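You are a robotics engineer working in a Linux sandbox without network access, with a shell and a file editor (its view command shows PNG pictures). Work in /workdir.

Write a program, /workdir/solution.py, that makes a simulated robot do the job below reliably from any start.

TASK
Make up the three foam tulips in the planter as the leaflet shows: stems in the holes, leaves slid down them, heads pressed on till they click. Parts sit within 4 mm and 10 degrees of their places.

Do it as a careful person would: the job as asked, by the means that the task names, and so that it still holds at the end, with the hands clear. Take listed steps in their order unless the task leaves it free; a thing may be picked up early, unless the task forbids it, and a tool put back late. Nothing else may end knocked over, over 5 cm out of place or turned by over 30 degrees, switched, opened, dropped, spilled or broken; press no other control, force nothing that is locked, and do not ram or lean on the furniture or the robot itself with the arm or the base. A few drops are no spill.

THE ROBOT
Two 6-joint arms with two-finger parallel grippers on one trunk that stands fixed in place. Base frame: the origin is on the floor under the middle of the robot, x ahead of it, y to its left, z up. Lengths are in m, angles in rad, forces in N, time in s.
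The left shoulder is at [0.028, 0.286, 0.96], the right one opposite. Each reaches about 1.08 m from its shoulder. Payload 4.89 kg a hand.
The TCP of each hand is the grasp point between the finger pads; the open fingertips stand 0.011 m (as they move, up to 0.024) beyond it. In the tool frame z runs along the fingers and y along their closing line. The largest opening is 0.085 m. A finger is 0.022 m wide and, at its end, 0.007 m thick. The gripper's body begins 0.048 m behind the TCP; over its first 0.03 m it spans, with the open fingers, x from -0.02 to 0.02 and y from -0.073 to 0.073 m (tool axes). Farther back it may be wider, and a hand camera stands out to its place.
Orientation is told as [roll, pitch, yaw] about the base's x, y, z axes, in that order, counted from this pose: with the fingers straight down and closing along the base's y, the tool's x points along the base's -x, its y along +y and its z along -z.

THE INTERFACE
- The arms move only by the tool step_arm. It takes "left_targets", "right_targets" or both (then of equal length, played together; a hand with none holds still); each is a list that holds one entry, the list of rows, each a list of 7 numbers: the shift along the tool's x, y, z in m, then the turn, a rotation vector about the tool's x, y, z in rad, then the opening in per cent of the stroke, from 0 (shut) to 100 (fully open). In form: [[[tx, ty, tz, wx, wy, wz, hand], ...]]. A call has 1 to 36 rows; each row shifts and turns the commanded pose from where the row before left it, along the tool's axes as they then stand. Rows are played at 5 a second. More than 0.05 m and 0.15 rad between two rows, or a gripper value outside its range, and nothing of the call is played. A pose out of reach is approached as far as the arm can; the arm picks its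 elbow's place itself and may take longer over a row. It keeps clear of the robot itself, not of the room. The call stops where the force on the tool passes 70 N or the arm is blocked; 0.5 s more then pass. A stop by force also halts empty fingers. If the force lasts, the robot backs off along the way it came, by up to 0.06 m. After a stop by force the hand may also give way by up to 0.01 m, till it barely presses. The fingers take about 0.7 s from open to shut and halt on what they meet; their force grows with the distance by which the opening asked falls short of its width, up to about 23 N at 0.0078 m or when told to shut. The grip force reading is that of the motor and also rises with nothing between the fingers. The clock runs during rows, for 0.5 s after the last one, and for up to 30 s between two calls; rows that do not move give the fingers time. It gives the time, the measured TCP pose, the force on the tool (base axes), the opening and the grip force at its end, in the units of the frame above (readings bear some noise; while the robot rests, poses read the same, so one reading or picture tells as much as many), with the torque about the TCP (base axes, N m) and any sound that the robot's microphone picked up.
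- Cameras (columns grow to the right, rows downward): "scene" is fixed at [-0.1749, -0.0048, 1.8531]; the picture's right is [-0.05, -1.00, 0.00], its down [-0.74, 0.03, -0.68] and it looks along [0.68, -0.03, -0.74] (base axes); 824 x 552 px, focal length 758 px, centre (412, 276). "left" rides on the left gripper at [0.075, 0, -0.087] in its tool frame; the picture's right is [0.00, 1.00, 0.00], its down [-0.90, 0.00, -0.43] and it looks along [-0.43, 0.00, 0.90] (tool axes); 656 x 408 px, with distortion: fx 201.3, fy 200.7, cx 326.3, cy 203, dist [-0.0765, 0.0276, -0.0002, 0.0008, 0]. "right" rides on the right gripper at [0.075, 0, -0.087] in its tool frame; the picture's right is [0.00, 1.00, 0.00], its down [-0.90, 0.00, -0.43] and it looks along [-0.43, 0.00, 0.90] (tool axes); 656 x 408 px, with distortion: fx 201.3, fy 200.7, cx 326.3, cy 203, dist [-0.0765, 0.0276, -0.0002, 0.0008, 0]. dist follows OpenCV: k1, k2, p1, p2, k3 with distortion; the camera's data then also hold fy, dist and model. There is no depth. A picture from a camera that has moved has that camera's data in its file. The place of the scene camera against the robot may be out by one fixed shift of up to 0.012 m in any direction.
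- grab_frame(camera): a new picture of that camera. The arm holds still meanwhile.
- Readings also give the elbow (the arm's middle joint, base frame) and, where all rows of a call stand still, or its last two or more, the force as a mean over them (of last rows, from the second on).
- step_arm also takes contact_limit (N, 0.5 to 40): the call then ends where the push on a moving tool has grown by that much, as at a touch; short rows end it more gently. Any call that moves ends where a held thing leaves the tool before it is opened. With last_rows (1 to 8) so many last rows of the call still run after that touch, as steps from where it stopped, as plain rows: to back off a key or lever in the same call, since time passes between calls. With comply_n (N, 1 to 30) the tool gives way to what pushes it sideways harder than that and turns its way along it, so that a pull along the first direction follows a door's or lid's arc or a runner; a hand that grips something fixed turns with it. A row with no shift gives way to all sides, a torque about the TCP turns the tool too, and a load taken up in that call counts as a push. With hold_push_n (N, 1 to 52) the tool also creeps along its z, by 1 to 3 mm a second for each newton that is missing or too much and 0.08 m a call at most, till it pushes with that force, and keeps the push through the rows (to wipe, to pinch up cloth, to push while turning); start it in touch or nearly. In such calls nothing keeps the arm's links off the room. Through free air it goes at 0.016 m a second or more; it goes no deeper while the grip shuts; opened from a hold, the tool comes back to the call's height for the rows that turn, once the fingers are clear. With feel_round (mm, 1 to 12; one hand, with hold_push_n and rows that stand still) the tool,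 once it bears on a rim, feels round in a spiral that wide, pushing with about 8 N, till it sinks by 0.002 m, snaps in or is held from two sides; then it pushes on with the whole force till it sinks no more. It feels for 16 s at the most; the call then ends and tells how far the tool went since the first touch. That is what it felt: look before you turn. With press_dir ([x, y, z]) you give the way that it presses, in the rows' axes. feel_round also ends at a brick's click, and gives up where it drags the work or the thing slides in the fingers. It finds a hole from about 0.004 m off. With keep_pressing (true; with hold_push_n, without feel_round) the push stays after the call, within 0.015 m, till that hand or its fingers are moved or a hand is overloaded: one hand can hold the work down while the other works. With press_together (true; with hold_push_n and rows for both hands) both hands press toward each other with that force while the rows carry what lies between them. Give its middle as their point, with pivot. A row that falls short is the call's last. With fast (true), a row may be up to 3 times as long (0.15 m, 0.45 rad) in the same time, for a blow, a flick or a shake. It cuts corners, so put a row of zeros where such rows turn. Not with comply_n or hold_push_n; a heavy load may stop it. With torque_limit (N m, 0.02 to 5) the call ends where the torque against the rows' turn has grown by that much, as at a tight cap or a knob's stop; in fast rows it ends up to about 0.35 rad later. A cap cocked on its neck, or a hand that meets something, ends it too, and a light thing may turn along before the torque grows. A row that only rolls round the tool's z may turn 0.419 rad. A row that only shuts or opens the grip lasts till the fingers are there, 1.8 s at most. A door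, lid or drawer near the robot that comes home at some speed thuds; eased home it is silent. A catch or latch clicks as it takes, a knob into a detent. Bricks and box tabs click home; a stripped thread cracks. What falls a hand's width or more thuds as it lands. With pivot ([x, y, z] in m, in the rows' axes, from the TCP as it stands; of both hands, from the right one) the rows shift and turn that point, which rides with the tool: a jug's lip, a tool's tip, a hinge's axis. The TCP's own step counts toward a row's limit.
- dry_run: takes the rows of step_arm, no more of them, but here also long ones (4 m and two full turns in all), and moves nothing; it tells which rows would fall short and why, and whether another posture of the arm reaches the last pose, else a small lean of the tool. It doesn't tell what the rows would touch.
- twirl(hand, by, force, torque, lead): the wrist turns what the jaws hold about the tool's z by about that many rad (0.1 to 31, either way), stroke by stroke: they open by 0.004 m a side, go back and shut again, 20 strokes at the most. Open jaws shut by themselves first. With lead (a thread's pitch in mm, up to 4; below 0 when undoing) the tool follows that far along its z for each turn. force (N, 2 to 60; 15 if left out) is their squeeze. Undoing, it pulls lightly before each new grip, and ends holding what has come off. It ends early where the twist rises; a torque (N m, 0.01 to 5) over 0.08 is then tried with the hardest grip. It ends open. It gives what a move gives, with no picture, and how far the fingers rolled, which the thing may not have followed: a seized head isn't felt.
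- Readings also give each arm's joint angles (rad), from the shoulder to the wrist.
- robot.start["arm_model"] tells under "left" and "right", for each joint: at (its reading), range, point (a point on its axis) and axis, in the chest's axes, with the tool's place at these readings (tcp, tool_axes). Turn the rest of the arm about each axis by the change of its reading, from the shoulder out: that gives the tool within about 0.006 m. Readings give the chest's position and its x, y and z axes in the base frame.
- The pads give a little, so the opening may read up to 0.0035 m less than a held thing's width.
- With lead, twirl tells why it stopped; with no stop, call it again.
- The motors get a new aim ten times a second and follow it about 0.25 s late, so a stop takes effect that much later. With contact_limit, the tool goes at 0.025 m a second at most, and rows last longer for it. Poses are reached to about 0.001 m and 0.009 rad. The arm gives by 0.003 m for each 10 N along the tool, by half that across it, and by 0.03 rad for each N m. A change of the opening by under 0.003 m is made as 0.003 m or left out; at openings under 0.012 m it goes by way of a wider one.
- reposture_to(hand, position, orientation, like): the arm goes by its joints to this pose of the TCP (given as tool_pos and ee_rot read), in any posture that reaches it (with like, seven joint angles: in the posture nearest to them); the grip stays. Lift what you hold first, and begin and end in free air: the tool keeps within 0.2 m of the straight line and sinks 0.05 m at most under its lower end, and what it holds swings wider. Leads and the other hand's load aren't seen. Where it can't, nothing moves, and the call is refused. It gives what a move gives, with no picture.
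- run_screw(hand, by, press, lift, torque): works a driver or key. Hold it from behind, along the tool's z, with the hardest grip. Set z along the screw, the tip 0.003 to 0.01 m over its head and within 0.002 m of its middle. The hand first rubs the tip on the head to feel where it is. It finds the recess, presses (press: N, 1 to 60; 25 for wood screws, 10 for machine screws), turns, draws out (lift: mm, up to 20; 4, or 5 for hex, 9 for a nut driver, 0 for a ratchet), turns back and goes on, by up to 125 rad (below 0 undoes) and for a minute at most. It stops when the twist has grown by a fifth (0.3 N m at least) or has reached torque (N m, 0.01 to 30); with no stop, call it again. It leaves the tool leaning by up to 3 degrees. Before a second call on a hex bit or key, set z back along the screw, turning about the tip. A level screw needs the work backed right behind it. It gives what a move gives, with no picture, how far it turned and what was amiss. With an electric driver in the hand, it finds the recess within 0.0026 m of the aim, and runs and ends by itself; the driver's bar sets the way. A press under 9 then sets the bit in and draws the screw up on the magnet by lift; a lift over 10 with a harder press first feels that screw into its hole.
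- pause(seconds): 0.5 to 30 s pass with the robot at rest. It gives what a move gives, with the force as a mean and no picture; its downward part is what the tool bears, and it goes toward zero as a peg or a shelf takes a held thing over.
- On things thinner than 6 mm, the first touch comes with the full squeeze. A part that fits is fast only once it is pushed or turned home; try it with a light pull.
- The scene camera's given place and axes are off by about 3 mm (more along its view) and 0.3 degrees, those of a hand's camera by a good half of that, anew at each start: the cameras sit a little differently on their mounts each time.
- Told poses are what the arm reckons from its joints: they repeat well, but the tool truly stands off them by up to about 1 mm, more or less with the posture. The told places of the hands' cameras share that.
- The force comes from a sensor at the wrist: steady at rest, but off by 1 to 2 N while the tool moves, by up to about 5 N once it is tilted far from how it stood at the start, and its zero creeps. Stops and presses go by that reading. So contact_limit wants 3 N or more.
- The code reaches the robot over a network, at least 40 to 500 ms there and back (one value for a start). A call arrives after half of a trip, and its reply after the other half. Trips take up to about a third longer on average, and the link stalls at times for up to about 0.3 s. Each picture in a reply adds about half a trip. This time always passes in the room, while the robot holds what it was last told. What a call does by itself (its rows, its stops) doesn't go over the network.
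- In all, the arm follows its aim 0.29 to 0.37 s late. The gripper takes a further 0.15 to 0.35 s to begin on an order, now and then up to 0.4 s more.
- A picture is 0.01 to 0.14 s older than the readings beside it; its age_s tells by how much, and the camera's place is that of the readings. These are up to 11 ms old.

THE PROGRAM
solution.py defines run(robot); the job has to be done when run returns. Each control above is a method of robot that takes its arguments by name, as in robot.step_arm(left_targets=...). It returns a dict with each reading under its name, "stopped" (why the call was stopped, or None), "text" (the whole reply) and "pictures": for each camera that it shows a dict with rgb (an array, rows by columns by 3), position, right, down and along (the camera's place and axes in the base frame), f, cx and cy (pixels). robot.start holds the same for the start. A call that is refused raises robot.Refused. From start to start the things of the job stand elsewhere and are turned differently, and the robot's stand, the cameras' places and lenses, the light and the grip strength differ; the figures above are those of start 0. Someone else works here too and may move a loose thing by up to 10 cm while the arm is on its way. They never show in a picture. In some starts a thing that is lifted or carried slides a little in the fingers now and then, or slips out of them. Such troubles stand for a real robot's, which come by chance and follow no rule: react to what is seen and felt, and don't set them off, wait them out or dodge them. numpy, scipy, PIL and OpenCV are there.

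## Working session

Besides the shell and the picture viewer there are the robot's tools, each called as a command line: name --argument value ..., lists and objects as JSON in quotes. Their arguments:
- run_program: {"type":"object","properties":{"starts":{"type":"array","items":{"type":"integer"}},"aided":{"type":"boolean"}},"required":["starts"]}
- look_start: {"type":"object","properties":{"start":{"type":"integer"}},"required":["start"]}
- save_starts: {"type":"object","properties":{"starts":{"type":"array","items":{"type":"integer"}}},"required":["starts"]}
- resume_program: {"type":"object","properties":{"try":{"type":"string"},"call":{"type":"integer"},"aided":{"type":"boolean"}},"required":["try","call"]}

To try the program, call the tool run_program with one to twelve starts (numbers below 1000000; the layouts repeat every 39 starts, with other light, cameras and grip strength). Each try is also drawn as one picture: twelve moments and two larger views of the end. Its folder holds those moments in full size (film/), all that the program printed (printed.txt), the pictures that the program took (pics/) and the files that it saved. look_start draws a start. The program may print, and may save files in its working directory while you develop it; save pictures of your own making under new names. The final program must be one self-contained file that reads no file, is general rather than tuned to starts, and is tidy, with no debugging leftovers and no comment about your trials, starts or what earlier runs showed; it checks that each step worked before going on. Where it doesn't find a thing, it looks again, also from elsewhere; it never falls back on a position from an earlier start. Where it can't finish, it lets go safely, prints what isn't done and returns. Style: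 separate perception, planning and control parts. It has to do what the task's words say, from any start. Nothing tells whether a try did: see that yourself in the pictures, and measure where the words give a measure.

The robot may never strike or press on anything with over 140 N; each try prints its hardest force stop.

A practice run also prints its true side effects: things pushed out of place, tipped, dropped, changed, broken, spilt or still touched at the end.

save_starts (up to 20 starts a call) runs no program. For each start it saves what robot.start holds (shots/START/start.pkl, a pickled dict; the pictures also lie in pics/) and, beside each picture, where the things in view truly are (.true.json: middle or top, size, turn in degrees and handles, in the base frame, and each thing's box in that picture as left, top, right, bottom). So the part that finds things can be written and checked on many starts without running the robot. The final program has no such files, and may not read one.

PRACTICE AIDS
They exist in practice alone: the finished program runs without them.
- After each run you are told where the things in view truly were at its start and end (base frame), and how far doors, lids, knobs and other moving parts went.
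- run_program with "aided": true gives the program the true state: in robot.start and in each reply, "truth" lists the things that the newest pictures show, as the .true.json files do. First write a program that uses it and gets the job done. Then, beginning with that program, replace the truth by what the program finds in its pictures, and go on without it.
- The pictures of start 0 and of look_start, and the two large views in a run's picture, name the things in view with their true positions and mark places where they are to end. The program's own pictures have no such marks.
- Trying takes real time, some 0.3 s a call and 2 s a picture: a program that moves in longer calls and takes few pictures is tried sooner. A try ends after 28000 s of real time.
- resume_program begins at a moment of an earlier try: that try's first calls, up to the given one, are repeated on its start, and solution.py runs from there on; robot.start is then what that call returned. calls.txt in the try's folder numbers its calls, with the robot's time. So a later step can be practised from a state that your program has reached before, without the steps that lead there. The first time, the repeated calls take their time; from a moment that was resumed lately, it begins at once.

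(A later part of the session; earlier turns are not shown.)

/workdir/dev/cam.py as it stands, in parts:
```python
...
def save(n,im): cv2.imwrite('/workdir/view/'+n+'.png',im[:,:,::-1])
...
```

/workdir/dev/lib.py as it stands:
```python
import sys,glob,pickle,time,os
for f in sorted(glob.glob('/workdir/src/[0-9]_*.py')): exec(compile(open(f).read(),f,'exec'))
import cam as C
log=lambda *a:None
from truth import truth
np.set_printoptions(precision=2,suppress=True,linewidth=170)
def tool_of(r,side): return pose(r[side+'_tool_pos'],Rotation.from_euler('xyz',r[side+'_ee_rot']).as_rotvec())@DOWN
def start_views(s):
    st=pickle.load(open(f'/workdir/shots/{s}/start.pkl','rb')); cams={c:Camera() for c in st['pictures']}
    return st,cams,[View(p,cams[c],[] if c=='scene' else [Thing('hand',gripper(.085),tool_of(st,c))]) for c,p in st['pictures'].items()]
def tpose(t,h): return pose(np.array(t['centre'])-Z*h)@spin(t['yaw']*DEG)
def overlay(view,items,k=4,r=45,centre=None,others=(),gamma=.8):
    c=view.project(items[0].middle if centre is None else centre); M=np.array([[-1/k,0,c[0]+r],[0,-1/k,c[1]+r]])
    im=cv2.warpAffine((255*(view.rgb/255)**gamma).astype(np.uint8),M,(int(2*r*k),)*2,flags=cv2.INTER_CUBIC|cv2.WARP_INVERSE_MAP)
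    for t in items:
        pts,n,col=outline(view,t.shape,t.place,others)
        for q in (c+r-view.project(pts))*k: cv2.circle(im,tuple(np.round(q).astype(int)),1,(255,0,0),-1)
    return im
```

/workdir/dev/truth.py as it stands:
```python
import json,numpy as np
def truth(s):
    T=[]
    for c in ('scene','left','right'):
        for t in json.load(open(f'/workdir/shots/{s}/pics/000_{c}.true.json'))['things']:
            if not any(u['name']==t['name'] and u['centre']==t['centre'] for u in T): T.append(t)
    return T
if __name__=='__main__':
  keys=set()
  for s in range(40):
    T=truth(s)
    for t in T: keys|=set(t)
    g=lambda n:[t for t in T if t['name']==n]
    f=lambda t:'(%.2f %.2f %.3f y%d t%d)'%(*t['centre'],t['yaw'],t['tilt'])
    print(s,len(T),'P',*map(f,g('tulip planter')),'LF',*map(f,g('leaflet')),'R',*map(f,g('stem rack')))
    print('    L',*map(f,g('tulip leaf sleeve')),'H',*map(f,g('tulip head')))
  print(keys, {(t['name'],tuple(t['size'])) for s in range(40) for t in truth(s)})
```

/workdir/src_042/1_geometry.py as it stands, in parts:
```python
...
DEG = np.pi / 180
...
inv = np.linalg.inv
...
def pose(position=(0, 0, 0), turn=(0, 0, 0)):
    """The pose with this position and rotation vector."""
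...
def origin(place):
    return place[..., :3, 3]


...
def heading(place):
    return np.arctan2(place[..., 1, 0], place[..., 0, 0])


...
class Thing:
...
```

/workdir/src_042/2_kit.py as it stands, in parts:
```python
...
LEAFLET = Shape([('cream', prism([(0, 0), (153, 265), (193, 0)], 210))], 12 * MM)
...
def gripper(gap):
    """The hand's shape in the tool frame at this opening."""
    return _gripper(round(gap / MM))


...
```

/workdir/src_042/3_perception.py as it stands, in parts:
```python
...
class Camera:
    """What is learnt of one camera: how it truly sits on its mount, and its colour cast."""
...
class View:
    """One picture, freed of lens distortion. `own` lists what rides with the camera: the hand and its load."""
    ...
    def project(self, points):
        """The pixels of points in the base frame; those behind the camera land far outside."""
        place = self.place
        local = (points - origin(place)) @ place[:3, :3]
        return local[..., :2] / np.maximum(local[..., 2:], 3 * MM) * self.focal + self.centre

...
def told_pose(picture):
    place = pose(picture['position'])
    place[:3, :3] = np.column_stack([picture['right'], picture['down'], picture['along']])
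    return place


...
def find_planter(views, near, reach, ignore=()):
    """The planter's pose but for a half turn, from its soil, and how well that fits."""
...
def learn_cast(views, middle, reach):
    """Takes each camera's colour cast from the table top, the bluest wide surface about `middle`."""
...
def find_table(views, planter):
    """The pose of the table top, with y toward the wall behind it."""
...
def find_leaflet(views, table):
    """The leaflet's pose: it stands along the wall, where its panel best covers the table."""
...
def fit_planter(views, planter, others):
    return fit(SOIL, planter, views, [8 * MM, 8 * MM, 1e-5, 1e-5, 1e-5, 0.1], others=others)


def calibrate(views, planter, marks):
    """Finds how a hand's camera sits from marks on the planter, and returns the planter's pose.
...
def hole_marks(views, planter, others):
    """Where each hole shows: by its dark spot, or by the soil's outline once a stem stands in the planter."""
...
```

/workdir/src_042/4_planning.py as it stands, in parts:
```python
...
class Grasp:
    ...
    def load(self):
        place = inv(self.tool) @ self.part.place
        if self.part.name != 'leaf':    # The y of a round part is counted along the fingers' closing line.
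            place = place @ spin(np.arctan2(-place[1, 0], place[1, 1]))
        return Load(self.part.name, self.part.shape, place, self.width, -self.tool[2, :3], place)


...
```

run_program --starts '[217,218,219,220,221,222,223,224,225,226,227,228]'

```text
start 217: the program ran to its end; ended at 884 s after 388 calls; force stops 0; side effects: none; picture: runs/042_start217/film.png
truly, at the start (base frame, m): tulip planter middle [0.707, -0.121, 0.749], turned -32.0 degrees; tulip stem middle [0.906, -0.34, 0.796], turned -36.0 degrees; tulip stem middle [0.943, -0.29, 0.796], turned -36.0 degrees; tulip stem middle [0.979, -0.24, 0.796], turned -36.0 degrees; tulip leaf sleeve middle [0.425, 0.118, 0.757], turned -153.0 degrees; tulip leaf sleeve middle [0.637, 0.184, 0.757], turned -168.0 degrees; tulip leaf sleeve middle [0.631, -0.17, 0.757], turned 128.0 degrees; tulip head middle [0.525, -0.1, 0.76], turned -51.0 degrees; tulip head middle [0.671, -0.224, 0.75], turned 131.0 degrees; tulip head middle [0.836, -0.285, 0.75], turned 123.0 degrees; leaf board middle [0.506, 0.026, 0.733], turned -45.0 degrees; flower board middle [0.581, -0.049, 0.73], turned -45.0 degrees; leaflet middle [0.833, -0.005, 0.853], turned -44.0 degrees
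truly, at the end (base frame, m): tulip planter middle [0.707, -0.121, 0.749], turned -32.0 degrees; tulip stem middle [0.665, -0.093, 0.798], turned 5.0 degrees; tulip stem middle [0.75, -0.148, 0.798], turned -21.0 degrees; tulip stem middle [0.708, -0.121, 0.818], turned -22.0 degrees; tulip leaf sleeve middle [0.707, -0.12, 0.813], turned -151.0 degrees; tulip leaf sleeve middle [0.665, -0.094, 0.813], turned -144.0 degrees; tulip leaf sleeve middle [0.75, -0.147, 0.813], turned -150.0 degrees; tulip head middle [0.664, -0.092, 0.884], turned -61.0 degrees; tulip head middle [0.708, -0.121, 0.904], turned 139.0 degrees; tulip head middle [0.75, -0.148, 0.884], turned 138.0 degrees
The three tulips are made up.

start 218: the program ran to its end; ended at 584 s after 266 calls; force stops 0; side effects: none; picture: runs/042_start218/film.png
truly, at the start (base frame, m): tulip planter middle [0.524, -0.69, 0.749], turned -177.0 degrees; tulip stem middle [0.506, -0.817, 0.796], turned -90.0 degrees; tulip stem middle [0.568, -0.817, 0.796], turned -90.0 degrees; tulip stem middle [0.63, -0.817, 0.796], turned -90.0 degrees; tulip leaf sleeve middle [0.501, -0.266, 0.767], turned 48.0 degrees; tulip leaf sleeve middle [0.562, -0.523, 0.757], turned 75.0 degrees; tulip leaf sleeve middle [0.453, -0.204, 0.757], turned -165.0 degrees; tulip head middle [0.696, -0.276, 0.75], turned 127.0 degrees; tulip head middle [0.463, -0.515, 0.75], turned -124.0 degrees; tulip head middle [0.45, -0.446, 0.75], turned -176.0 degrees; leaf board middle [0.526, -0.29, 0.733], turned -90.0 degrees; flower board middle [0.526, -0.395, 0.73], turned -90.0 degrees; leaflet middle [0.731, -0.542, 0.853], turned -92.0 degrees
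truly, at the end (base frame, m): tulip planter middle [0.524, -0.69, 0.749], turned -177.0 degrees; tulip stem middle [0.474, -0.694, 0.798], turned -85.0 degrees; tulip stem middle [0.523, -0.691, 0.818], turned -88.0 degrees; tulip stem middle [0.574, -0.688, 0.798], turned -83.0 degrees; tulip leaf sleeve middle [0.474, -0.693, 0.813], turned -112.0 degrees; tulip leaf sleeve middle [0.574, -0.687, 0.813], turned 67.0 degrees; tulip leaf sleeve middle [0.523, -0.691, 0.813], turned 66.0 degrees; tulip head middle [0.574, -0.689, 0.884], turned 91.0 degrees; tulip head middle [0.523, -0.692, 0.904], turned -138.0 degrees; tulip head middle [0.474, -0.695, 0.884], turned 156.0 degrees
The three tulips are made up.

start 219: the program ran to its end; ended at 1232 s after 442 calls; force stops 0; side effects: none; picture: runs/042_start219/film.png
truly, at the start (base frame, m): tulip planter middle [0.81, -0.168, 0.749], turned -39.0 degrees; tulip stem middle [0.882, -0.375, 0.796], turned -32.0 degrees; tulip stem middle [0.915, -0.322, 0.796], turned -32.0 degrees; tulip stem middle [0.947, -0.27, 0.796], turned -32.0 degrees; tulip leaf sleeve middle [0.446, 0.054, 0.757], turned 98.0 degrees; tulip leaf sleeve middle [0.528, 0.082, 0.739], turned -45.0 degrees; tulip leaf sleeve middle [0.643, 0.131, 0.757], turned 99.0 degrees; tulip head middle [0.577, -0.084, 0.76], turned -118.0 degrees; tulip head middle [0.667, 0.0, 0.76], turned 176.0 degrees; tulip head middle [0.7, -0.201, 0.75], turned 89.0 degrees; leaf board middle [0.577, 0.026, 0.733], turned -45.0 degrees; flower board middle [0.634, -0.054, 0.73], turned -43.0 degrees; stem rack middle [0.913, -0.322, 0.736], turned -32.0 degrees; leaflet middle [0.911, -0.008, 0.853], turned -45.0 degrees
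truly, at the end (base frame, m): tulip planter middle [0.81, -0.169, 0.749], turned -39.0 degrees; tulip stem middle [0.771, -0.138, 0.798], turned -15.0 degrees; tulip stem middle [0.849, -0.2, 0.798], turned -21.0 degrees; tulip stem middle [0.808, -0.169, 0.818], turned -19.0 degrees; tulip leaf sleeve middle [0.809, -0.168, 0.814], turned 38.0 degrees; tulip leaf sleeve middle [0.796, -0.162, 0.799], turned -143.0 degrees; tulip leaf sleeve middle [0.771, -0.138, 0.813], turned 23.0 degrees; tulip head middle [0.577, -0.084, 0.76], turned -118.0 degrees; tulip head middle [0.667, 0.0, 0.76], turned 176.0 degrees; tulip head middle [0.672, 0.189, 0.75], turned 118.0 degrees
Setback: a move was stopped in row 10 (right hand): the held thing left the tool
Setback: the leaf part is not in the hand
Setback: a move was stopped in row 5 (right hand): the held thing left the tool
Setback: the leaf part is not in the hand
Stopping: no more progress is being made
Not done: the leaf of tulip 3 is not fitted; the pink head of tulip 1 is not fitted; the white head of tulip 3 is not fitted; the yellow head of tulip 2 is not fitted.

start 220: the program ran to its end; ended at 834 s after 360 calls; force stops 0; side effects: none; picture: runs/042_start220/film.png
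truly, at the start (base frame, m): tulip planter middle [0.781, -0.248, 0.749], turned 47.0 degrees; tulip stem middle [0.814, -0.38, 0.796], turned -78.0 degrees; tulip stem middle [0.874, -0.367, 0.796], turned -78.0 degrees; tulip stem middle [0.935, -0.354, 0.796], turned -78.0 degrees; tulip leaf sleeve middle [0.688, -0.075, 0.757], turned -39.0 degrees; tulip leaf sleeve middle [0.657, -0.246, 0.757], turned 108.0 degrees; tulip leaf sleeve middle [0.527, 0.188, 0.757], turned -158.0 degrees; tulip head middle [0.465, 0.126, 0.75], turned 36.0 degrees; tulip head middle [0.716, -0.19, 0.75], turned 132.0 degrees; tulip head middle [0.583, -0.147, 0.75], turned 23.0 degrees; leaflet middle [0.803, 0.027, 0.853], turned -45.0 degrees; flower board middle [0.581, -0.049, 0.73], turned -45.0 degrees; leaf board middle [0.506, 0.026, 0.733], turned -45.0 degrees
truly, at the end (base frame, m): tulip planter middle [0.781, -0.248, 0.749], turned 47.0 degrees; tulip stem middle [0.816, -0.212, 0.798], turned -60.0 degrees; tulip stem middle [0.747, -0.286, 0.798], turned -73.0 degrees; tulip stem middle [0.782, -0.249, 0.818], turned -73.0 degrees; tulip leaf sleeve middle [0.747, -0.285, 0.813], turned -69.0 degrees; tulip leaf sleeve middle [0.781, -0.248, 0.813], turned 111.0 degrees; tulip leaf sleeve middle [0.816, -0.212, 0.813], turned 110.0 degrees; tulip head middle [0.817, -0.213, 0.884], turned 6.0 degrees; tulip head middle [0.782, -0.249, 0.904], turned 168.0 degrees; tulip head middle [0.747, -0.286, 0.884], turned 10.0 degrees
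Setback: the planter may have been moved
The three tulips are made up.

start 221: the program ran to its end; ended at 580 s after 251 calls; force stops 0; side effects: none; picture: runs/042_start221/film.png
truly, at the start (base frame, m): tulip planter middle [0.758, -0.081, 0.749], turned 127.0 degrees; tulip stem middle [0.861, -0.306, 0.796], turned -55.0 degrees; tulip stem middle [0.912, -0.271, 0.796], turned -55.0 degrees; tulip stem middle [0.963, -0.235, 0.796], turned -55.0 degrees; tulip leaf sleeve middle [0.64, 0.269, 0.757], turned 25.0 degrees; tulip leaf sleeve middle [0.489, 0.125, 0.767], turned 64.0 degrees; tulip leaf sleeve middle [0.414, 0.126, 0.757], turned 28.0 degrees; tulip head middle [0.73, -0.217, 0.75], turned 68.0 degrees; tulip head middle [0.654, -0.138, 0.75], turned 131.0 degrees; tulip head middle [0.484, -0.028, 0.75], turned -130.0 degrees; leaf board middle [0.501, 0.098, 0.733], turned -46.0 degrees; flower board middle [0.581, 0.022, 0.73], turned -45.0 degrees; stem rack middle [0.911, -0.27, 0.736], turned -55.0 degrees; leaflet middle [0.841, 0.063, 0.853], turned -45.0 degrees
truly, at the end (base frame, m): tulip planter middle [0.758, -0.081, 0.749], turned 127.0 degrees; tulip stem middle [0.788, -0.121, 0.798], turned -52.0 degrees; tulip stem middle [0.727, -0.041, 0.798], turned -38.0 degrees; tulip stem middle [0.757, -0.081, 0.818], turned -47.0 degrees; tulip leaf sleeve middle [0.728, -0.04, 0.813], turned 15.0 degrees; tulip leaf sleeve middle [0.788, -0.121, 0.813], turned 13.0 degrees; tulip leaf sleeve middle [0.758, -0.081, 0.813], turned 13.0 degrees; tulip head middle [0.786, -0.121, 0.884], turned 73.0 degrees; tulip head middle [0.755, -0.08, 0.904], turned 119.0 degrees; tulip head middle [0.725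, -0.04, 0.884], turned -137.0 degrees
The three tulips are made up.

start 222: the program ran to its end; ended at 1006 s after 436 calls; force stops 0; side effects: none; picture: runs/042_start222/film.png
truly, at the start (base frame, m): tulip planter middle [0.801, -0.252, 0.749], turned -144.0 degrees; tulip stem middle [0.849, -0.381, 0.796], turned -60.0 degrees; tulip stem middle [0.903, -0.35, 0.796], turned -60.0 degrees; tulip stem middle [0.957, -0.319, 0.796], turned -60.0 degrees; tulip leaf sleeve middle [0.65, -0.21, 0.757], turned -85.0 degrees; tulip leaf sleeve middle [0.524, 0.013, 0.767], turned -31.0 degrees; tulip leaf sleeve middle [0.572, 0.186, 0.757], turned -51.0 degrees; tulip head middle [0.667, -0.083, 0.75], turned 151.0 degrees; tulip head middle [0.373, 0.081, 0.75], turned -147.0 degrees; tulip head middle [0.75, -0.164, 0.75], turned -110.0 degrees; leaf board middle [0.506, 0.025, 0.733], turned -45.0 degrees; flower board middle [0.581, -0.049, 0.73], turned -45.0 degrees; leaflet middle [0.841, -0.008, 0.853], turned -45.0 degrees; stem rack middle [0.902, -0.349, 0.736], turned -60.0 degrees
truly, at the end (base frame, m): tulip planter middle [0.801, -0.252, 0.749], turned -144.0 degrees; tulip stem middle [0.842, -0.222, 0.798], turned -44.0 degrees; tulip stem middle [0.761, -0.282, 0.798], turned -53.0 degrees; tulip stem middle [0.801, -0.251, 0.818], turned -53.0 degrees; tulip leaf sleeve middle [0.801, -0.252, 0.813], turned -84.0 degrees; tulip leaf sleeve middle [0.761, -0.282, 0.813], turned 100.0 degrees; tulip leaf sleeve middle [0.842, -0.222, 0.813], turned -81.0 degrees; tulip head middle [0.841, -0.22, 0.884], turned 130.0 degrees; tulip head middle [0.8, -0.251, 0.904], turned -178.0 degrees; tulip head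 middle [0.762, -0.282, 0.884], turned -117.0 degrees
Setback: no leaf part is to be seen
Not done: the stem of tulip 1 is 4.8 mm from its place.

start 223: the program ran to its end; ended at 582 s after 253 calls; force stops 0; side effects: none; picture: runs/042_start223/film.png
truly, at the start (base frame, m): tulip planter middle [0.638, -0.138, 0.749], turned 157.0 degrees; tulip stem middle [0.794, -0.34, 0.796], turned -58.0 degrees; tulip stem middle [0.846, -0.307, 0.796], turned -58.0 degrees; tulip stem middle [0.899, -0.274, 0.796], turned -58.0 degrees; tulip leaf sleeve middle [0.393, 0.0, 0.757], turned -86.0 degrees; tulip leaf sleeve middle [0.477, 0.083, 0.767], turned -46.0 degrees; tulip leaf sleeve middle [0.591, 0.211, 0.757], turned 142.0 degrees; tulip head middle [0.498, -0.083, 0.76], turned -59.0 degrees; tulip head middle [0.757, -0.272, 0.75], turned -9.0 degrees; tulip head middle [0.801, -0.213, 0.75], turned -27.0 degrees; leaf board middle [0.477, 0.083, 0.733], turned -46.0 degrees; flower board middle [0.525, -0.013, 0.73], turned -41.0 degrees; leaflet middle [0.796, 0.027, 0.853], turned -45.0 degrees; stem rack middle [0.845, -0.306, 0.736], turned -58.0 degrees
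truly, at the end (base frame, m): tulip planter middle [0.638, -0.138, 0.749], turned 157.0 degrees; tulip stem middle [0.685, -0.158, 0.798], turned -48.0 degrees; tulip stem middle [0.592, -0.119, 0.798], turned -48.0 degrees; tulip leaf sleeve middle [0.592, -0.119, 0.813], turned 41.0 degrees; tulip leaf sleeve middle [0.638, -0.139, 0.813], turned -142.0 degrees; tulip leaf sleeve middle [0.684, -0.158, 0.813], turned 40.0 degrees; tulip head middle [0.686, -0.159, 0.884], turned -76.0 degrees; tulip head middle [0.639, -0.14, 0.904], turned 32.0 degrees; tulip head middle [0.593, -0.12, 0.884], turned -16.0 degrees
The three tulips are made up.

start 224: the program ran to its end; ended at 931 s after 358 calls; force stops 0; side effects: none; picture: runs/042_start224/film.png
truly, at the start (base frame, m): tulip planter middle [0.742, -0.165, 0.749], turned 45.0 degrees; tulip stem middle [0.843, -0.343, 0.796], turned -36.0 degrees; tulip stem middle [0.879, -0.293, 0.796], turned -36.0 degrees; tulip stem middle [0.915, -0.243, 0.796], turned -36.0 degrees; tulip leaf sleeve middle [0.511, 0.0, 0.767], turned -131.0 degrees; tulip leaf sleeve middle [0.654, 0.129, 0.733], turned -43.0 degrees; tulip leaf sleeve middle [0.665, 0.169, 0.757], turned 159.0 degrees; tulip head middle [0.639, -0.041, 0.76], turned -59.0 degrees; tulip head middle [0.43, 0.091, 0.75], turned 118.0 degrees; tulip head middle [0.509, 0.103, 0.75], turned 118.0 degrees; leaf board middle [0.577, 0.026, 0.733], turned -45.0 degrees; flower board middle [0.658, -0.069, 0.73], turned -55.0 degrees; stem rack middle [0.877, -0.293, 0.736], turned -36.0 degrees
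truly, at the end (base frame, m): tulip planter middle [0.742, -0.165, 0.749], turned 45.0 degrees; tulip stem middle [0.707, -0.2, 0.798], turned -28.0 degrees; tulip stem middle [0.778, -0.13, 0.798], turned -20.0 degrees; tulip stem middle [0.742, -0.165, 0.818], turned -43.0 degrees; tulip leaf sleeve middle [0.707, -0.2, 0.813], turned 107.0 degrees; tulip leaf sleeve middle [0.778, -0.129, 0.813], turned -67.0 degrees; tulip leaf sleeve middle [0.742, -0.165, 0.813], turned 104.0 degrees; tulip head middle [0.709, -0.2, 0.884], turned -70.0 degrees; tulip head middle [0.742, -0.166, 0.904], turned 89.0 degrees; tulip head middle [0.779, -0.131, 0.884], turned 90.0 degrees
Setback: the planter is not to be seen
The three tulips are made up.

start 225: the program ran to its end; ended at 816 s after 352 calls; force stops 0; side effects: none; picture: runs/042_start225/film.png
truly, at the start (base frame, m): tulip planter middle [0.855, -0.263, 0.749], turned -145.0 degrees; tulip stem middle [0.884, -0.396, 0.796], turned -56.0 degrees; tulip stem middle [0.935, -0.361, 0.796], turned -56.0 degrees; tulip stem middle [0.987, -0.326, 0.796], turned -56.0 degrees; tulip leaf sleeve middle [0.685, 0.097, 0.757], turned -153.0 degrees; tulip leaf sleeve middle [0.558, 0.162, 0.757], turned 90.0 degrees; tulip leaf sleeve middle [0.715, -0.221, 0.757], turned -81.0 degrees; tulip head middle [0.784, -0.178, 0.75], turned -63.0 degrees; tulip head middle [0.756, -0.102, 0.75], turned -68.0 degrees; tulip head middle [0.68, -0.156, 0.75], turned -61.0 degrees; leaf board middle [0.577, 0.025, 0.733], turned -45.0 degrees; flower board middle [0.651, -0.049, 0.73], turned -45.0 degrees; stem rack middle [0.934, -0.36, 0.736], turned -56.0 degrees
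truly, at the end (base frame, m): tulip planter middle [0.855, -0.263, 0.749], turned -145.0 degrees; tulip stem middle [0.897, -0.235, 0.798], turned -59.0 degrees; tulip stem middle [0.813, -0.292, 0.798], turned -51.0 degrees; tulip stem middle [0.856, -0.263, 0.818], turned 11.0 degrees; tulip leaf sleeve middle [0.814, -0.291, 0.813], turned -83.0 degrees; tulip leaf sleeve middle [0.855, -0.263, 0.813], turned 96.0 degrees; tulip leaf sleeve middle [0.896, -0.234, 0.813], turned -84.0 degrees; tulip head middle [0.897, -0.235, 0.884], turned -70.0 degrees; tulip head middle [0.856, -0.262, 0.904], turned -86.0 degrees; tulip head middle [0.813, -0.292, 0.884], turned -74.0 degrees
Setback: the planter may have been moved
The three tulips are made up.

start 226: the program ran to its end; ended at 753 s after 301 calls; force stops 0; side effects: none; picture: runs/042_start226/film.png
truly, at the start (base frame, m): tulip planter middle [0.821, -0.236, 0.749], turned -137.0 degrees; tulip stem middle [0.905, -0.344, 0.796], turned -42.0 degrees; tulip stem middle [0.947, -0.297, 0.796], turned -42.0 degrees; tulip stem middle [0.988, -0.251, 0.796], turned -42.0 degrees; tulip leaf sleeve middle [0.467, 0.018, 0.767], turned 86.0 degrees; tulip leaf sleeve middle [0.56, 0.184, 0.757], turned 42.0 degrees; tulip leaf sleeve middle [0.449, 0.173, 0.757], turned 26.0 degrees; tulip head middle [0.652, 0.201, 0.75], turned 167.0 degrees; tulip head middle [0.658, -0.078, 0.75], turned -123.0 degrees; tulip head middle [0.763, -0.12, 0.75], turned -62.0 degrees; leaf board middle [0.542, 0.061, 0.733], turned -45.0 degrees; flower board middle [0.616, -0.013, 0.73], turned -45.0 degrees; leaflet middle [0.876, 0.028, 0.853], turned -45.0 degrees
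truly, at the end (base frame, m): tulip planter middle [0.821, -0.236, 0.749], turned -137.0 degrees; tulip stem middle [0.858, -0.203, 0.798], turned -29.0 degrees; tulip stem middle [0.784, -0.27, 0.798], turned -31.0 degrees; tulip stem middle [0.822, -0.237, 0.818], turned -25.0 degrees; tulip leaf sleeve middle [0.785, -0.27, 0.813], turned -78.0 degrees; tulip leaf sleeve middle [0.822, -0.236, 0.813], turned -77.0 degrees; tulip leaf sleeve middle [0.858, -0.202, 0.813], turned 109.0 degrees; tulip head middle [0.857, -0.203, 0.884], turned 140.0 degrees; tulip head middle [0.822, -0.237, 0.904], turned -75.0 degrees; tulip head middle [0.783, -0.27, 0.884], turned -79.0 degrees
The three tulips are made up.

start 227: the program ran to its end; ended at 1035 s after 372 calls; force stops 0; side effects: leaves on the floor; picture: runs/042_start227/film.png
truly, at the start (base frame, m): tulip planter middle [0.762, -0.25, 0.749], turned -162.0 degrees; tulip stem middle [0.834, -0.379, 0.796], turned -70.0 degrees; tulip stem middle [0.893, -0.358, 0.796], turned -70.0 degrees; tulip stem middle [0.951, -0.336, 0.796], turned -70.0 degrees; tulip leaf sleeve middle [0.681, -0.189, 0.757], turned -145.0 degrees; tulip leaf sleeve middle [0.644, 0.184, 0.757], turned -3.0 degrees; tulip leaf sleeve middle [0.506, 0.038, 0.767], turned 71.0 degrees; tulip head middle [0.64, -0.101, 0.75], turned 86.0 degrees; tulip head middle [0.389, 0.059, 0.75], turned -172.0 degrees; tulip head middle [0.529, 0.158, 0.75], turned 130.0 degrees; leaf board middle [0.497, 0.012, 0.733], turned -45.0 degrees; flower board middle [0.581, -0.049, 0.73], turned -45.0 degrees; leaflet middle [0.84, -0.004, 0.853], turned -45.0 degrees
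truly, at the end (base frame, m): tulip planter middle [0.762, -0.25, 0.749], turned -162.0 degrees; tulip stem middle [0.808, -0.235, 0.798], turned -79.0 degrees; tulip stem middle [0.715, -0.265, 0.798], turned -64.0 degrees; tulip stem middle [0.763, -0.249, 0.818], turned 4.0 degrees; tulip leaf sleeve middle [0.762, -0.25, 0.813], turned -99.0 degrees; tulip leaf sleeve middle [0.857, -0.888, 0.009], turned 81.0 degrees; tulip leaf sleeve middle [0.807, -0.237, 0.814], turned 80.0 degrees; tulip head middle [0.64, -0.101, 0.75], turned 86.0 degrees; tulip head middle [0.389, 0.059, 0.75], turned -172.0 degrees; tulip head middle [0.529, 0.158, 0.75], turned 130.0 degrees
Setback: the planter may have been moved
Setback: the leaf part does not show in its place
Setback: no stem part is to be seen
Setback: something is in the way of the stem part
Setback: no leaf part is to be seen
Setback: no leaf part is to be seen
Stopping: no more progress is being made
Not done: the leaf of tulip 1 is not fitted; the leaf of tulip 3 is not fitted; the pink head of tulip 1 is not fitted; the white head of tulip 3 is not fitted; the yellow head of tulip 2 is not fitted.

start 228: the program ran to its end; ended at 807 s after 320 calls; force stops 0; side effects: none; picture: runs/042_start228/film.png
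truly, at the start (base frame, m): tulip planter middle [0.717, -0.133, 0.749], turned -45.0 degrees; tulip stem middle [0.847, -0.406, 0.796], turned -42.0 degrees; tulip stem middle [0.889, -0.36, 0.796], turned -42.0 degrees; tulip stem middle [0.93, -0.314, 0.796], turned -42.0 degrees; tulip leaf sleeve middle [0.634, -0.208, 0.757], turned -114.0 degrees; tulip leaf sleeve middle [0.515, 0.168, 0.757], turned 78.0 degrees; tulip leaf sleeve middle [0.618, 0.17, 0.757], turned 9.0 degrees; tulip head middle [0.368, 0.076, 0.75], turned 122.0 degrees; tulip head middle [0.82, -0.298, 0.75], turned 36.0 degrees; tulip head middle [0.748, -0.272, 0.75], turned 146.0 degrees; leaflet middle [0.849, -0.019, 0.853], turned -46.0 degrees; leaf board middle [0.506, 0.026, 0.733], turned -45.0 degrees; flower board middle [0.581, -0.049, 0.73], turned -45.0 degrees; stem rack middle [0.887, -0.36, 0.736], turned -42.0 degrees
truly, at the end (base frame, m): tulip planter middle [0.717, -0.133, 0.749], turned -45.0 degrees; tulip stem middle [0.681, -0.098, 0.798], turned -14.0 degrees; tulip stem middle [0.752, -0.168, 0.798], turned -27.0 degrees; tulip stem middle [0.717, -0.133, 0.818], turned -34.0 degrees; tulip leaf sleeve middle [0.717, -0.133, 0.813], turned -165.0 degrees; tulip leaf sleeve middle [0.752, -0.168, 0.813], turned 16.0 degrees; tulip leaf sleeve middle [0.682, -0.097, 0.813], turned 21.0 degrees; tulip head middle [0.681, -0.098, 0.884], turned 89.0 degrees; tulip head middle [0.718, -0.134, 0.904], turned 51.0 degrees; tulip head middle [0.753, -0.168, 0.884], turned 154.0 degrees
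The three tulips are made up.
```

```bash
cd /workdir; python - <<'E'
import json,os,numpy as np
d='runs/042_start227/'
P=sorted(f for f in os.listdir(d+'pics') if f.endswith('.json'))[3:]
C=[l.split() for l in open(d+'calls.txt') if 'grab_frame' in l]
print(len(P),len(C))
for f,c in zip(P,C):
    if int(c[0])<260:
        p=json.load(open(d+'pics/'+f)); print(f[:9],c[0],c[1],np.round(p['position'],2),np.round(p['along'],1))
E
```

```text
117 117
006_right 4 15.9 [ 0.83 -0.43  1.09] [ 0.4  0.4 -0.9]
008_right 6 19.0 [ 0.7  -0.31  1.09] [ 0.4  0.4 -0.9]
011_right 8 22.2 [ 0.58 -0.18  1.09] [ 0.4  0.4 -0.9]
013_right 10 25.3 [ 0.46 -0.06  1.09] [ 0.4  0.4 -0.9]
016_right 12 28.4 [0.34 0.07 1.09] [ 0.4  0.4 -0.9]
019_right 14 35.1 [ 0.68 -0.28  1.02] [ 0.5  0.1 -0.9]
022_right 16 40.9 [ 0.81 -0.42  0.98] [-0.2  0.7 -0.6]
024_right 18 44.1 [ 0.78 -0.3   1.03] [-0.1  0.3 -0.9]
028_right 21 56.9 [ 0.84 -0.21  1.02] [-0.4 -0.3 -0.9]
032_right 24 75.2 [ 0.9  -0.34  1.01] [-0.4 -0.2 -0.9]
040_right 30 87.3 [ 0.9  -0.34  1.01] [-0.4 -0.2 -0.9]
042_right 32 91.7 [ 0.86 -0.18  1.05] [-0.3 -0.3 -0.9]
045_right 34 94.5 [ 0.86 -0.18  1.01] [-0.3 -0.3 -0.9]
054_right 41 107.3 [ 0.86 -0.18  1.  ] [-0.3 -0.3 -0.9]
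056_right 43 111.6 [ 0.96 -0.32  1.  ] [-0.4 -0.2 -0.9]
067_right 51 125.8 [ 0.96 -0.32  1.01] [-0.4 -0.2 -0.9]
069_right 53 130.9 [ 0.78 -0.23  1.05] [-0.4 -0.2 -0.9]
072_right 55 133.5 [ 0.78 -0.23  1.01] [-0.4 -0.2 -0.9]
080_right 62 146.5 [ 0.78 -0.23  1.  ] [-0.4 -0.2 -0.9]
083_right 64 153.4 [ 0.86 -0.28  0.98] [ 0.5 -0.3 -0.8]
090_right 70 165.4 [ 0.87 -0.28  0.99] [ 0.5 -0.3 -0.8]
092_right 72 170.5 [ 0.68 -0.21  1.02] [ 0.6 -0.3 -0.8]
095_right 74 173.0 [ 0.68 -0.21  0.99] [ 0.6 -0.3 -0.8]
105_right 83 187.8 [ 0.66 -0.2   0.99] [ 0.6 -0.3 -0.8]
109_right 86 195.8 [ 0.49 -0.03  0.92] [ 0.1  0.4 -0.9]
117_right 93 209.0 [ 0.48 -0.03  0.93] [ 0.1  0.4 -0.9]
119_right 95 217.5 [ 0.8  -0.31  1.05] [ 0.1  0.4 -0.9]
122_right 97 220.4 [ 0.8  -0.3   1.03] [ 0.1  0.4 -0.9]
129_right 103 232.3 [ 0.8  -0.29  1.03] [ 0.1  0.3 -0.9]
131_right 105 239.4 [0.53 0.19 0.89] [ 0.6 -0.  -0.8]
138_right 111 252.8 [0.55 0.19 0.9 ] [ 0.7 -0.  -0.8]
142_right 114 264.4 [ 0.79 -0.15  1.06] [-0.1 -0.7 -0.7]
144_right 116 268.6 [ 0.79 -0.15  1.12] [-0.1 -0.7 -0.7]
148_right 119 278.8 [ 0.78 -0.42  1.06] [ 0.6  0.2 -0.8]
150_right 121 284.0 [ 0.65 -0.29  1.06] [ 0.6  0.2 -0.8]
152_right 123 289.2 [ 0.53 -0.17  1.06] [ 0.6  0.2 -0.8]
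155_right 125 294.4 [ 0.4  -0.04  1.06] [ 0.6  0.2 -0.8]
157_right 127 299.5 [0.28 0.08 1.06] [ 0.6  0.2 -0.8]
161_right 130 310.4 [ 0.76 -0.25  0.99] [-0.   0.2 -1. ]
164_right 133 325.1 [ 0.71 -0.06  0.95] [ 0.2 -0.8 -0.5]
168_right 136 340.0 [ 0.76 -0.25  1.04] [-0.1  0.2 -1. ]
170_right 138 342.7 [ 0.76 -0.25  1.04] [-0.1  0.2 -1. ]
173_right 140 372.6 [ 0.7  -0.41  1.02] [ 0.1  0.9 -0.5]
175_right 142 375.9 [ 0.7  -0.4   0.99] [ 0.1  0.9 -0.5]
181_right 148 388.7 [ 0.69 -0.44  0.99] [ 0.1  0.8 -0.5]
188_right 154 401.0 [ 0.86 -0.5   1.06] [ 0.2  0.6 -0.8]
190_right 156 404.1 [ 0.74 -0.38  1.06] [ 0.2  0.6 -0.8]
192_right 158 407.3 [ 0.61 -0.25  1.06] [ 0.2  0.6 -0.8]
194_right 160 410.5 [ 0.49 -0.13  1.06] [ 0.2  0.6 -0.8]
196_right 162 413.6 [ 0.37 -0.01  1.06] [ 0.2  0.6 -0.8]
200_right 165 425.5 [ 0.83 -0.22  0.97] [-0.4 -0.3 -0.9]
202_right 167 430.7 [ 0.72 -0.1   0.91] [ 0.2 -0.8 -0.5]
204_right 169 434.4 [ 0.76 -0.22  0.98] [ 0.1 -0.3 -0.9]
207_right 171 440.0 [ 0.7  -0.27  0.97] [ 0.5  0.1 -0.9]
211_right 174 474.5 [ 0.69 -0.26  1.03] [ 0.4  0.1 -0.9]
217_right 180 486.4 [ 0.69 -0.27  1.03] [ 0.4  0.1 -0.9]
219_right 182 489.1 [ 0.74 -0.26  1.05] [ 0.4  0.1 -0.9]
221_right 184 491.7 [ 0.74 -0.26  1.01] [ 0.4  0.1 -0.9]
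229_right 191 505.9 [ 0.74 -0.26  1.01] [ 0.4  0.1 -0.9]
235_right 197 514.8 [ 0.74 -0.26  1.01] [ 0.4  0.1 -0.9]
239_right 201 520.0 [ 0.74 -0.26  1.02] [ 0.4  0.1 -0.9]
248_right 209 532.4 [ 0.74 -0.26  1.04] [ 0.4  0.1 -0.9]
252_right 213 540.3 [ 0.84 -0.43  1.09] [ 0.4  0.4 -0.9]
254_right 215 543.4 [ 0.72 -0.31  1.09] [ 0.4  0.4 -0.9]
256_right 217 546.8 [ 0.6  -0.18  1.09] [ 0.4  0.4 -0.9]
258_right 219 550.0 [ 0.47 -0.06  1.09] [ 0.4  0.4 -0.9]
260_right 221 553.1 [0.35 0.06 1.09] [ 0.4  0.4 -0.9]
264_right 224 563.6 [ 0.82 -0.21  0.97] [-0.4 -0.3 -0.9]
266_right 226 568.9 [ 0.72 -0.1   0.91] [ 0.2 -0.8 -0.5]
268_right 228 572.5 [ 0.75 -0.22  0.98] [ 0.1 -0.3 -0.9]
270_right 230 578.2 [ 0.7  -0.27  0.97] [ 0.5  0.1 -0.9]
273_right 232 609.1 [ 0.82 -0.33  0.99] [-0.2  0.6 -0.8]
275_right 234 615.9 [ 0.7  -0.2   0.99] [ 0.6 -0.2 -0.8]
278_right 237 622.9 [ 0.76 -0.28  1.  ] [ 0.4  0.3 -0.9]
285_right 244 636.9 [ 0.78 -0.42  1.06] [ 0.6  0.2 -0.8]
287_right 246 640.0 [ 0.65 -0.29  1.06] [ 0.6  0.2 -0.8]
290_right 248 643.1 [ 0.53 -0.17  1.06] [ 0.6  0.2 -0.8]
292_right 250 646.3 [ 0.4  -0.04  1.06] [ 0.6  0.2 -0.8]
294_right 252 649.5 [0.28 0.08 1.06] [ 0.6  0.2 -0.8]
296_right 254 658.2 [ 0.82 -0.22  0.97] [-0.4 -0.3 -0.9]
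298_right 256 663.4 [ 0.72 -0.1   0.91] [ 0.2 -0.8 -0.5]
300_right 258 667.1 [ 0.75 -0.22  0.98] [ 0.1 -0.3 -0.9]
```

View /workdir/runs/042_start227/film.png

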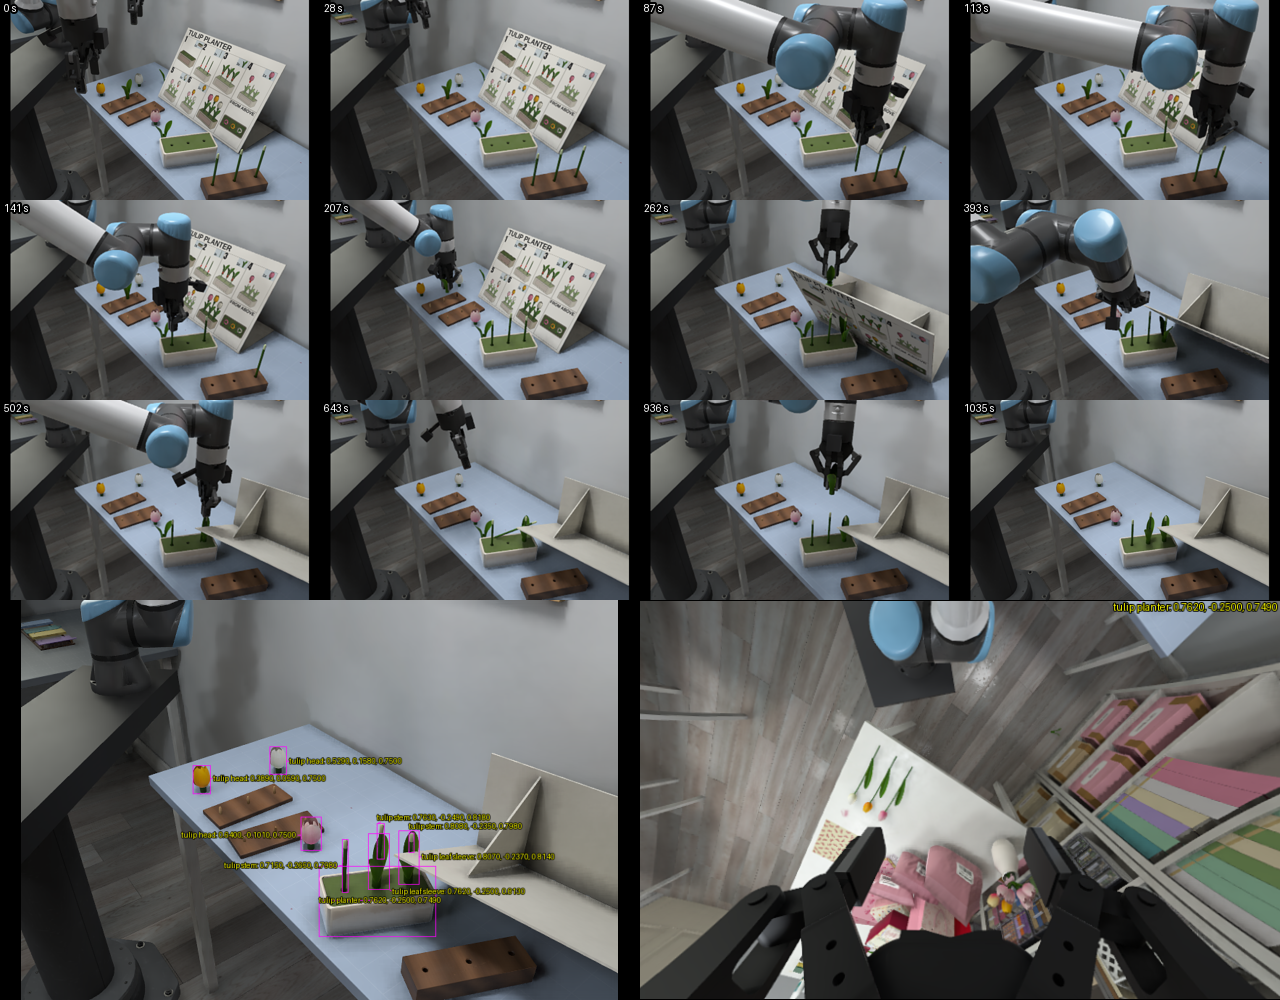

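View /workdir/runs/042_start219/film.png

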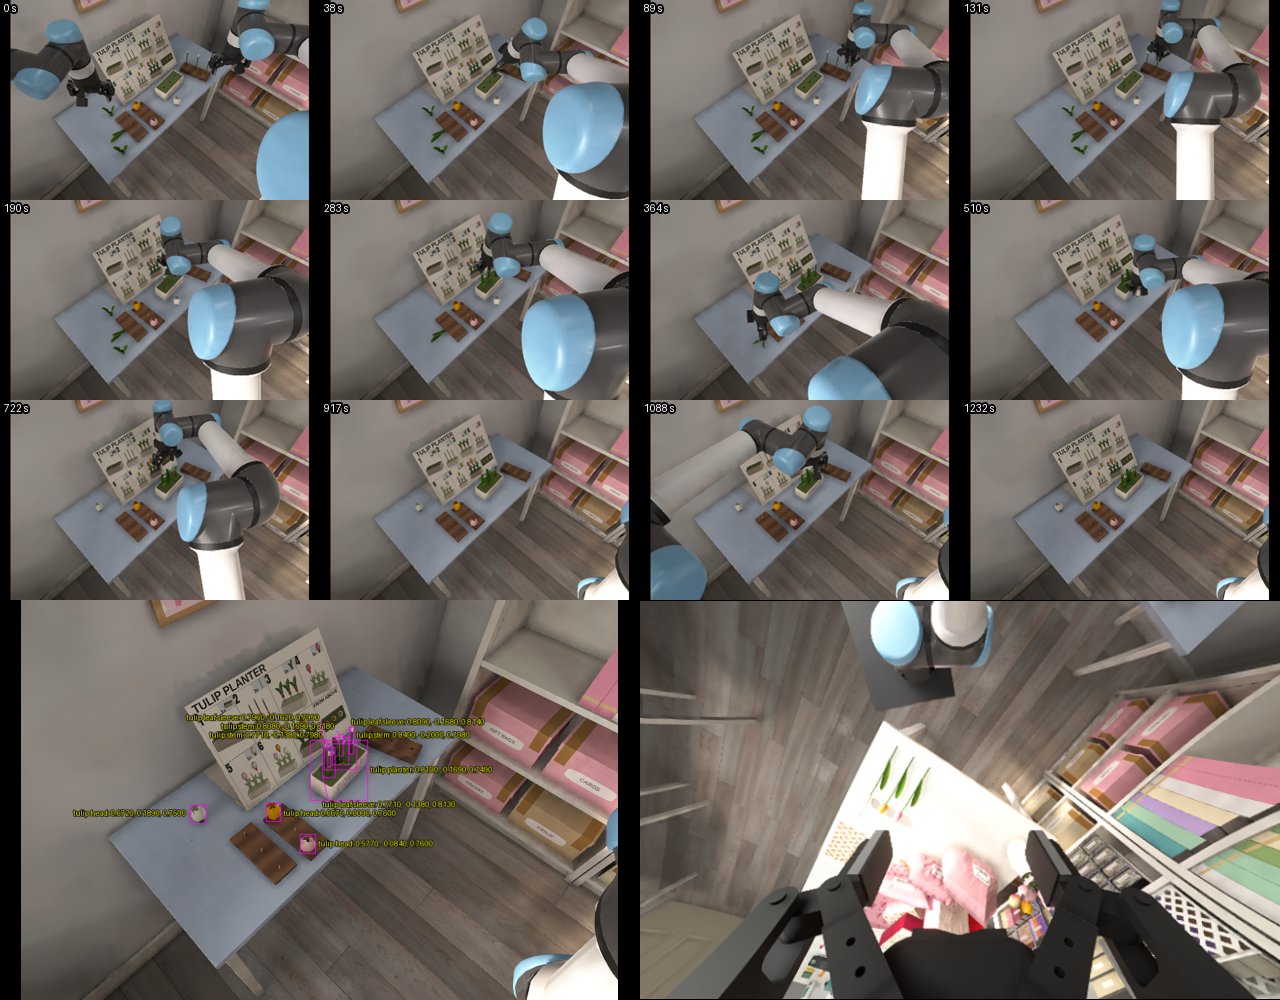

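```bash
cd /workdir; cat > dev/t101.py <<'E'
from lib import *
import json
from PIL import Image
def load(run,side):
    d='/workdir/runs/'+run+'/pics/'; cam=Camera()
    names=sorted(f[:3] for f in os.listdir(d) if f.endswith(side+'.png'))[1:]
    def V(n,gap=.085,s=side,c=cam):
        p=json.load(open(d+f'{n}_{s}.json')); p['rgb']=np.array(Image.open(d+f'{n}_{s}.png').convert('RGB'))
        P=told_pose(p)
        M=pose([0.075,0,-0.087]); M[:3,:3]=np.column_stack([[0,1,0],[-.9,0,-.4359],[-.4359,0,.9]])
        return View(p,c,[] if s=='scene' else [Thing('hand',gripper(gap),P@inv(M))])
    return names,V,cam
if __name__=='__main__':
    names,V,cam=load('042_start227','right')
    sv=[V('000',s='scene',c=Camera()),V('000',s='left',c=Camera()),V('000')]
    planter,score=find_planter(sv,(.6,0),1.); learn_cast(sv,origin(planter),.2); table=find_table(sv,planter); L=find_leaflet(sv,table)
    mid=lambda L:(Thing('l',LEAFLET,L).middle,heading(L)/DEG)
    np.set_printoptions(precision=3)
    print('table',origin(table),heading(table)/DEG,'leaflet',origin(L),mid(L))
    views=[V(n) for n in names[:5]]; L=find_leaflet(views,table); print(origin(L),mid(L))
    views=[V(n) for n in names[:9]]; learn_cast(views,origin(planter),.2)
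    planter,q=fit_planter(views,planter,[]); planter=calibrate(views,planter,hole_marks(views,planter,[]))
    table=find_table(views,planter); L=find_leaflet(views,table); print('table',origin(table),heading(table)/DEG,origin(L),mid(L))
    ims=[]
    for n in ('008','013','131','138','142','144'):
        v=V(n); im=v.rgb.astype(np.uint8).copy()
        for q in v.project(Thing('l',LEAFLET,L).cloud):
            if abs(q).max()<2000: cv2.circle(im,tuple(np.round(q).astype(int)),0,(255,0,0),-1)
        ims.append(im[::-1,::-1])
    Image.fromarray(np.vstack([np.hstack(ims[i:i+2]) for i in (0,2,4)])).save('/workdir/view/a.png')
E
cd dev; python t101.py; sed -n 104,117p ../runs/042_start227/calls.txt; ls ../runs/042_start227/film
```

```text
table [ 0.724 -0.07   0.72 ] -46.0 leaflet [ 0.766 -0.063  0.72 ] (array([0.834, 0.005, 0.853]), np.float64(-45.0))
[ 0.772 -0.074  0.72 ] (array([ 0.841, -0.006,  0.853]), np.float64(-45.5))
table [ 0.737 -0.072  0.72 ] -45.00000000000002 [ 0.773 -0.073  0.72 ] (array([ 0.842, -0.005,  0.853]), np.float64(-45.00000000000002))
104 239.2 s step_arm
105 239.4 s grab_frame
106 240.9 s step_arm
107 244.8 s step_arm
108 247.1 s step_arm
109 250.8 s step_arm
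110 252.7 s step_arm
111 252.8 s grab_frame
112 261.6 s step_arm
113 264.2 s step_arm
114 264.4 s grab_frame
115 268.4 s step_arm
116 268.6 s grab_frame
117 277.3 s step_arm
00_0s.png
01_28s.png
02_87s.png
03_113s.png
04_141s.png
05_207s.png
06_262s.png
07_393s.png
08_502s.png
09_643s.png
10_936s.png
11_1035s.png
```

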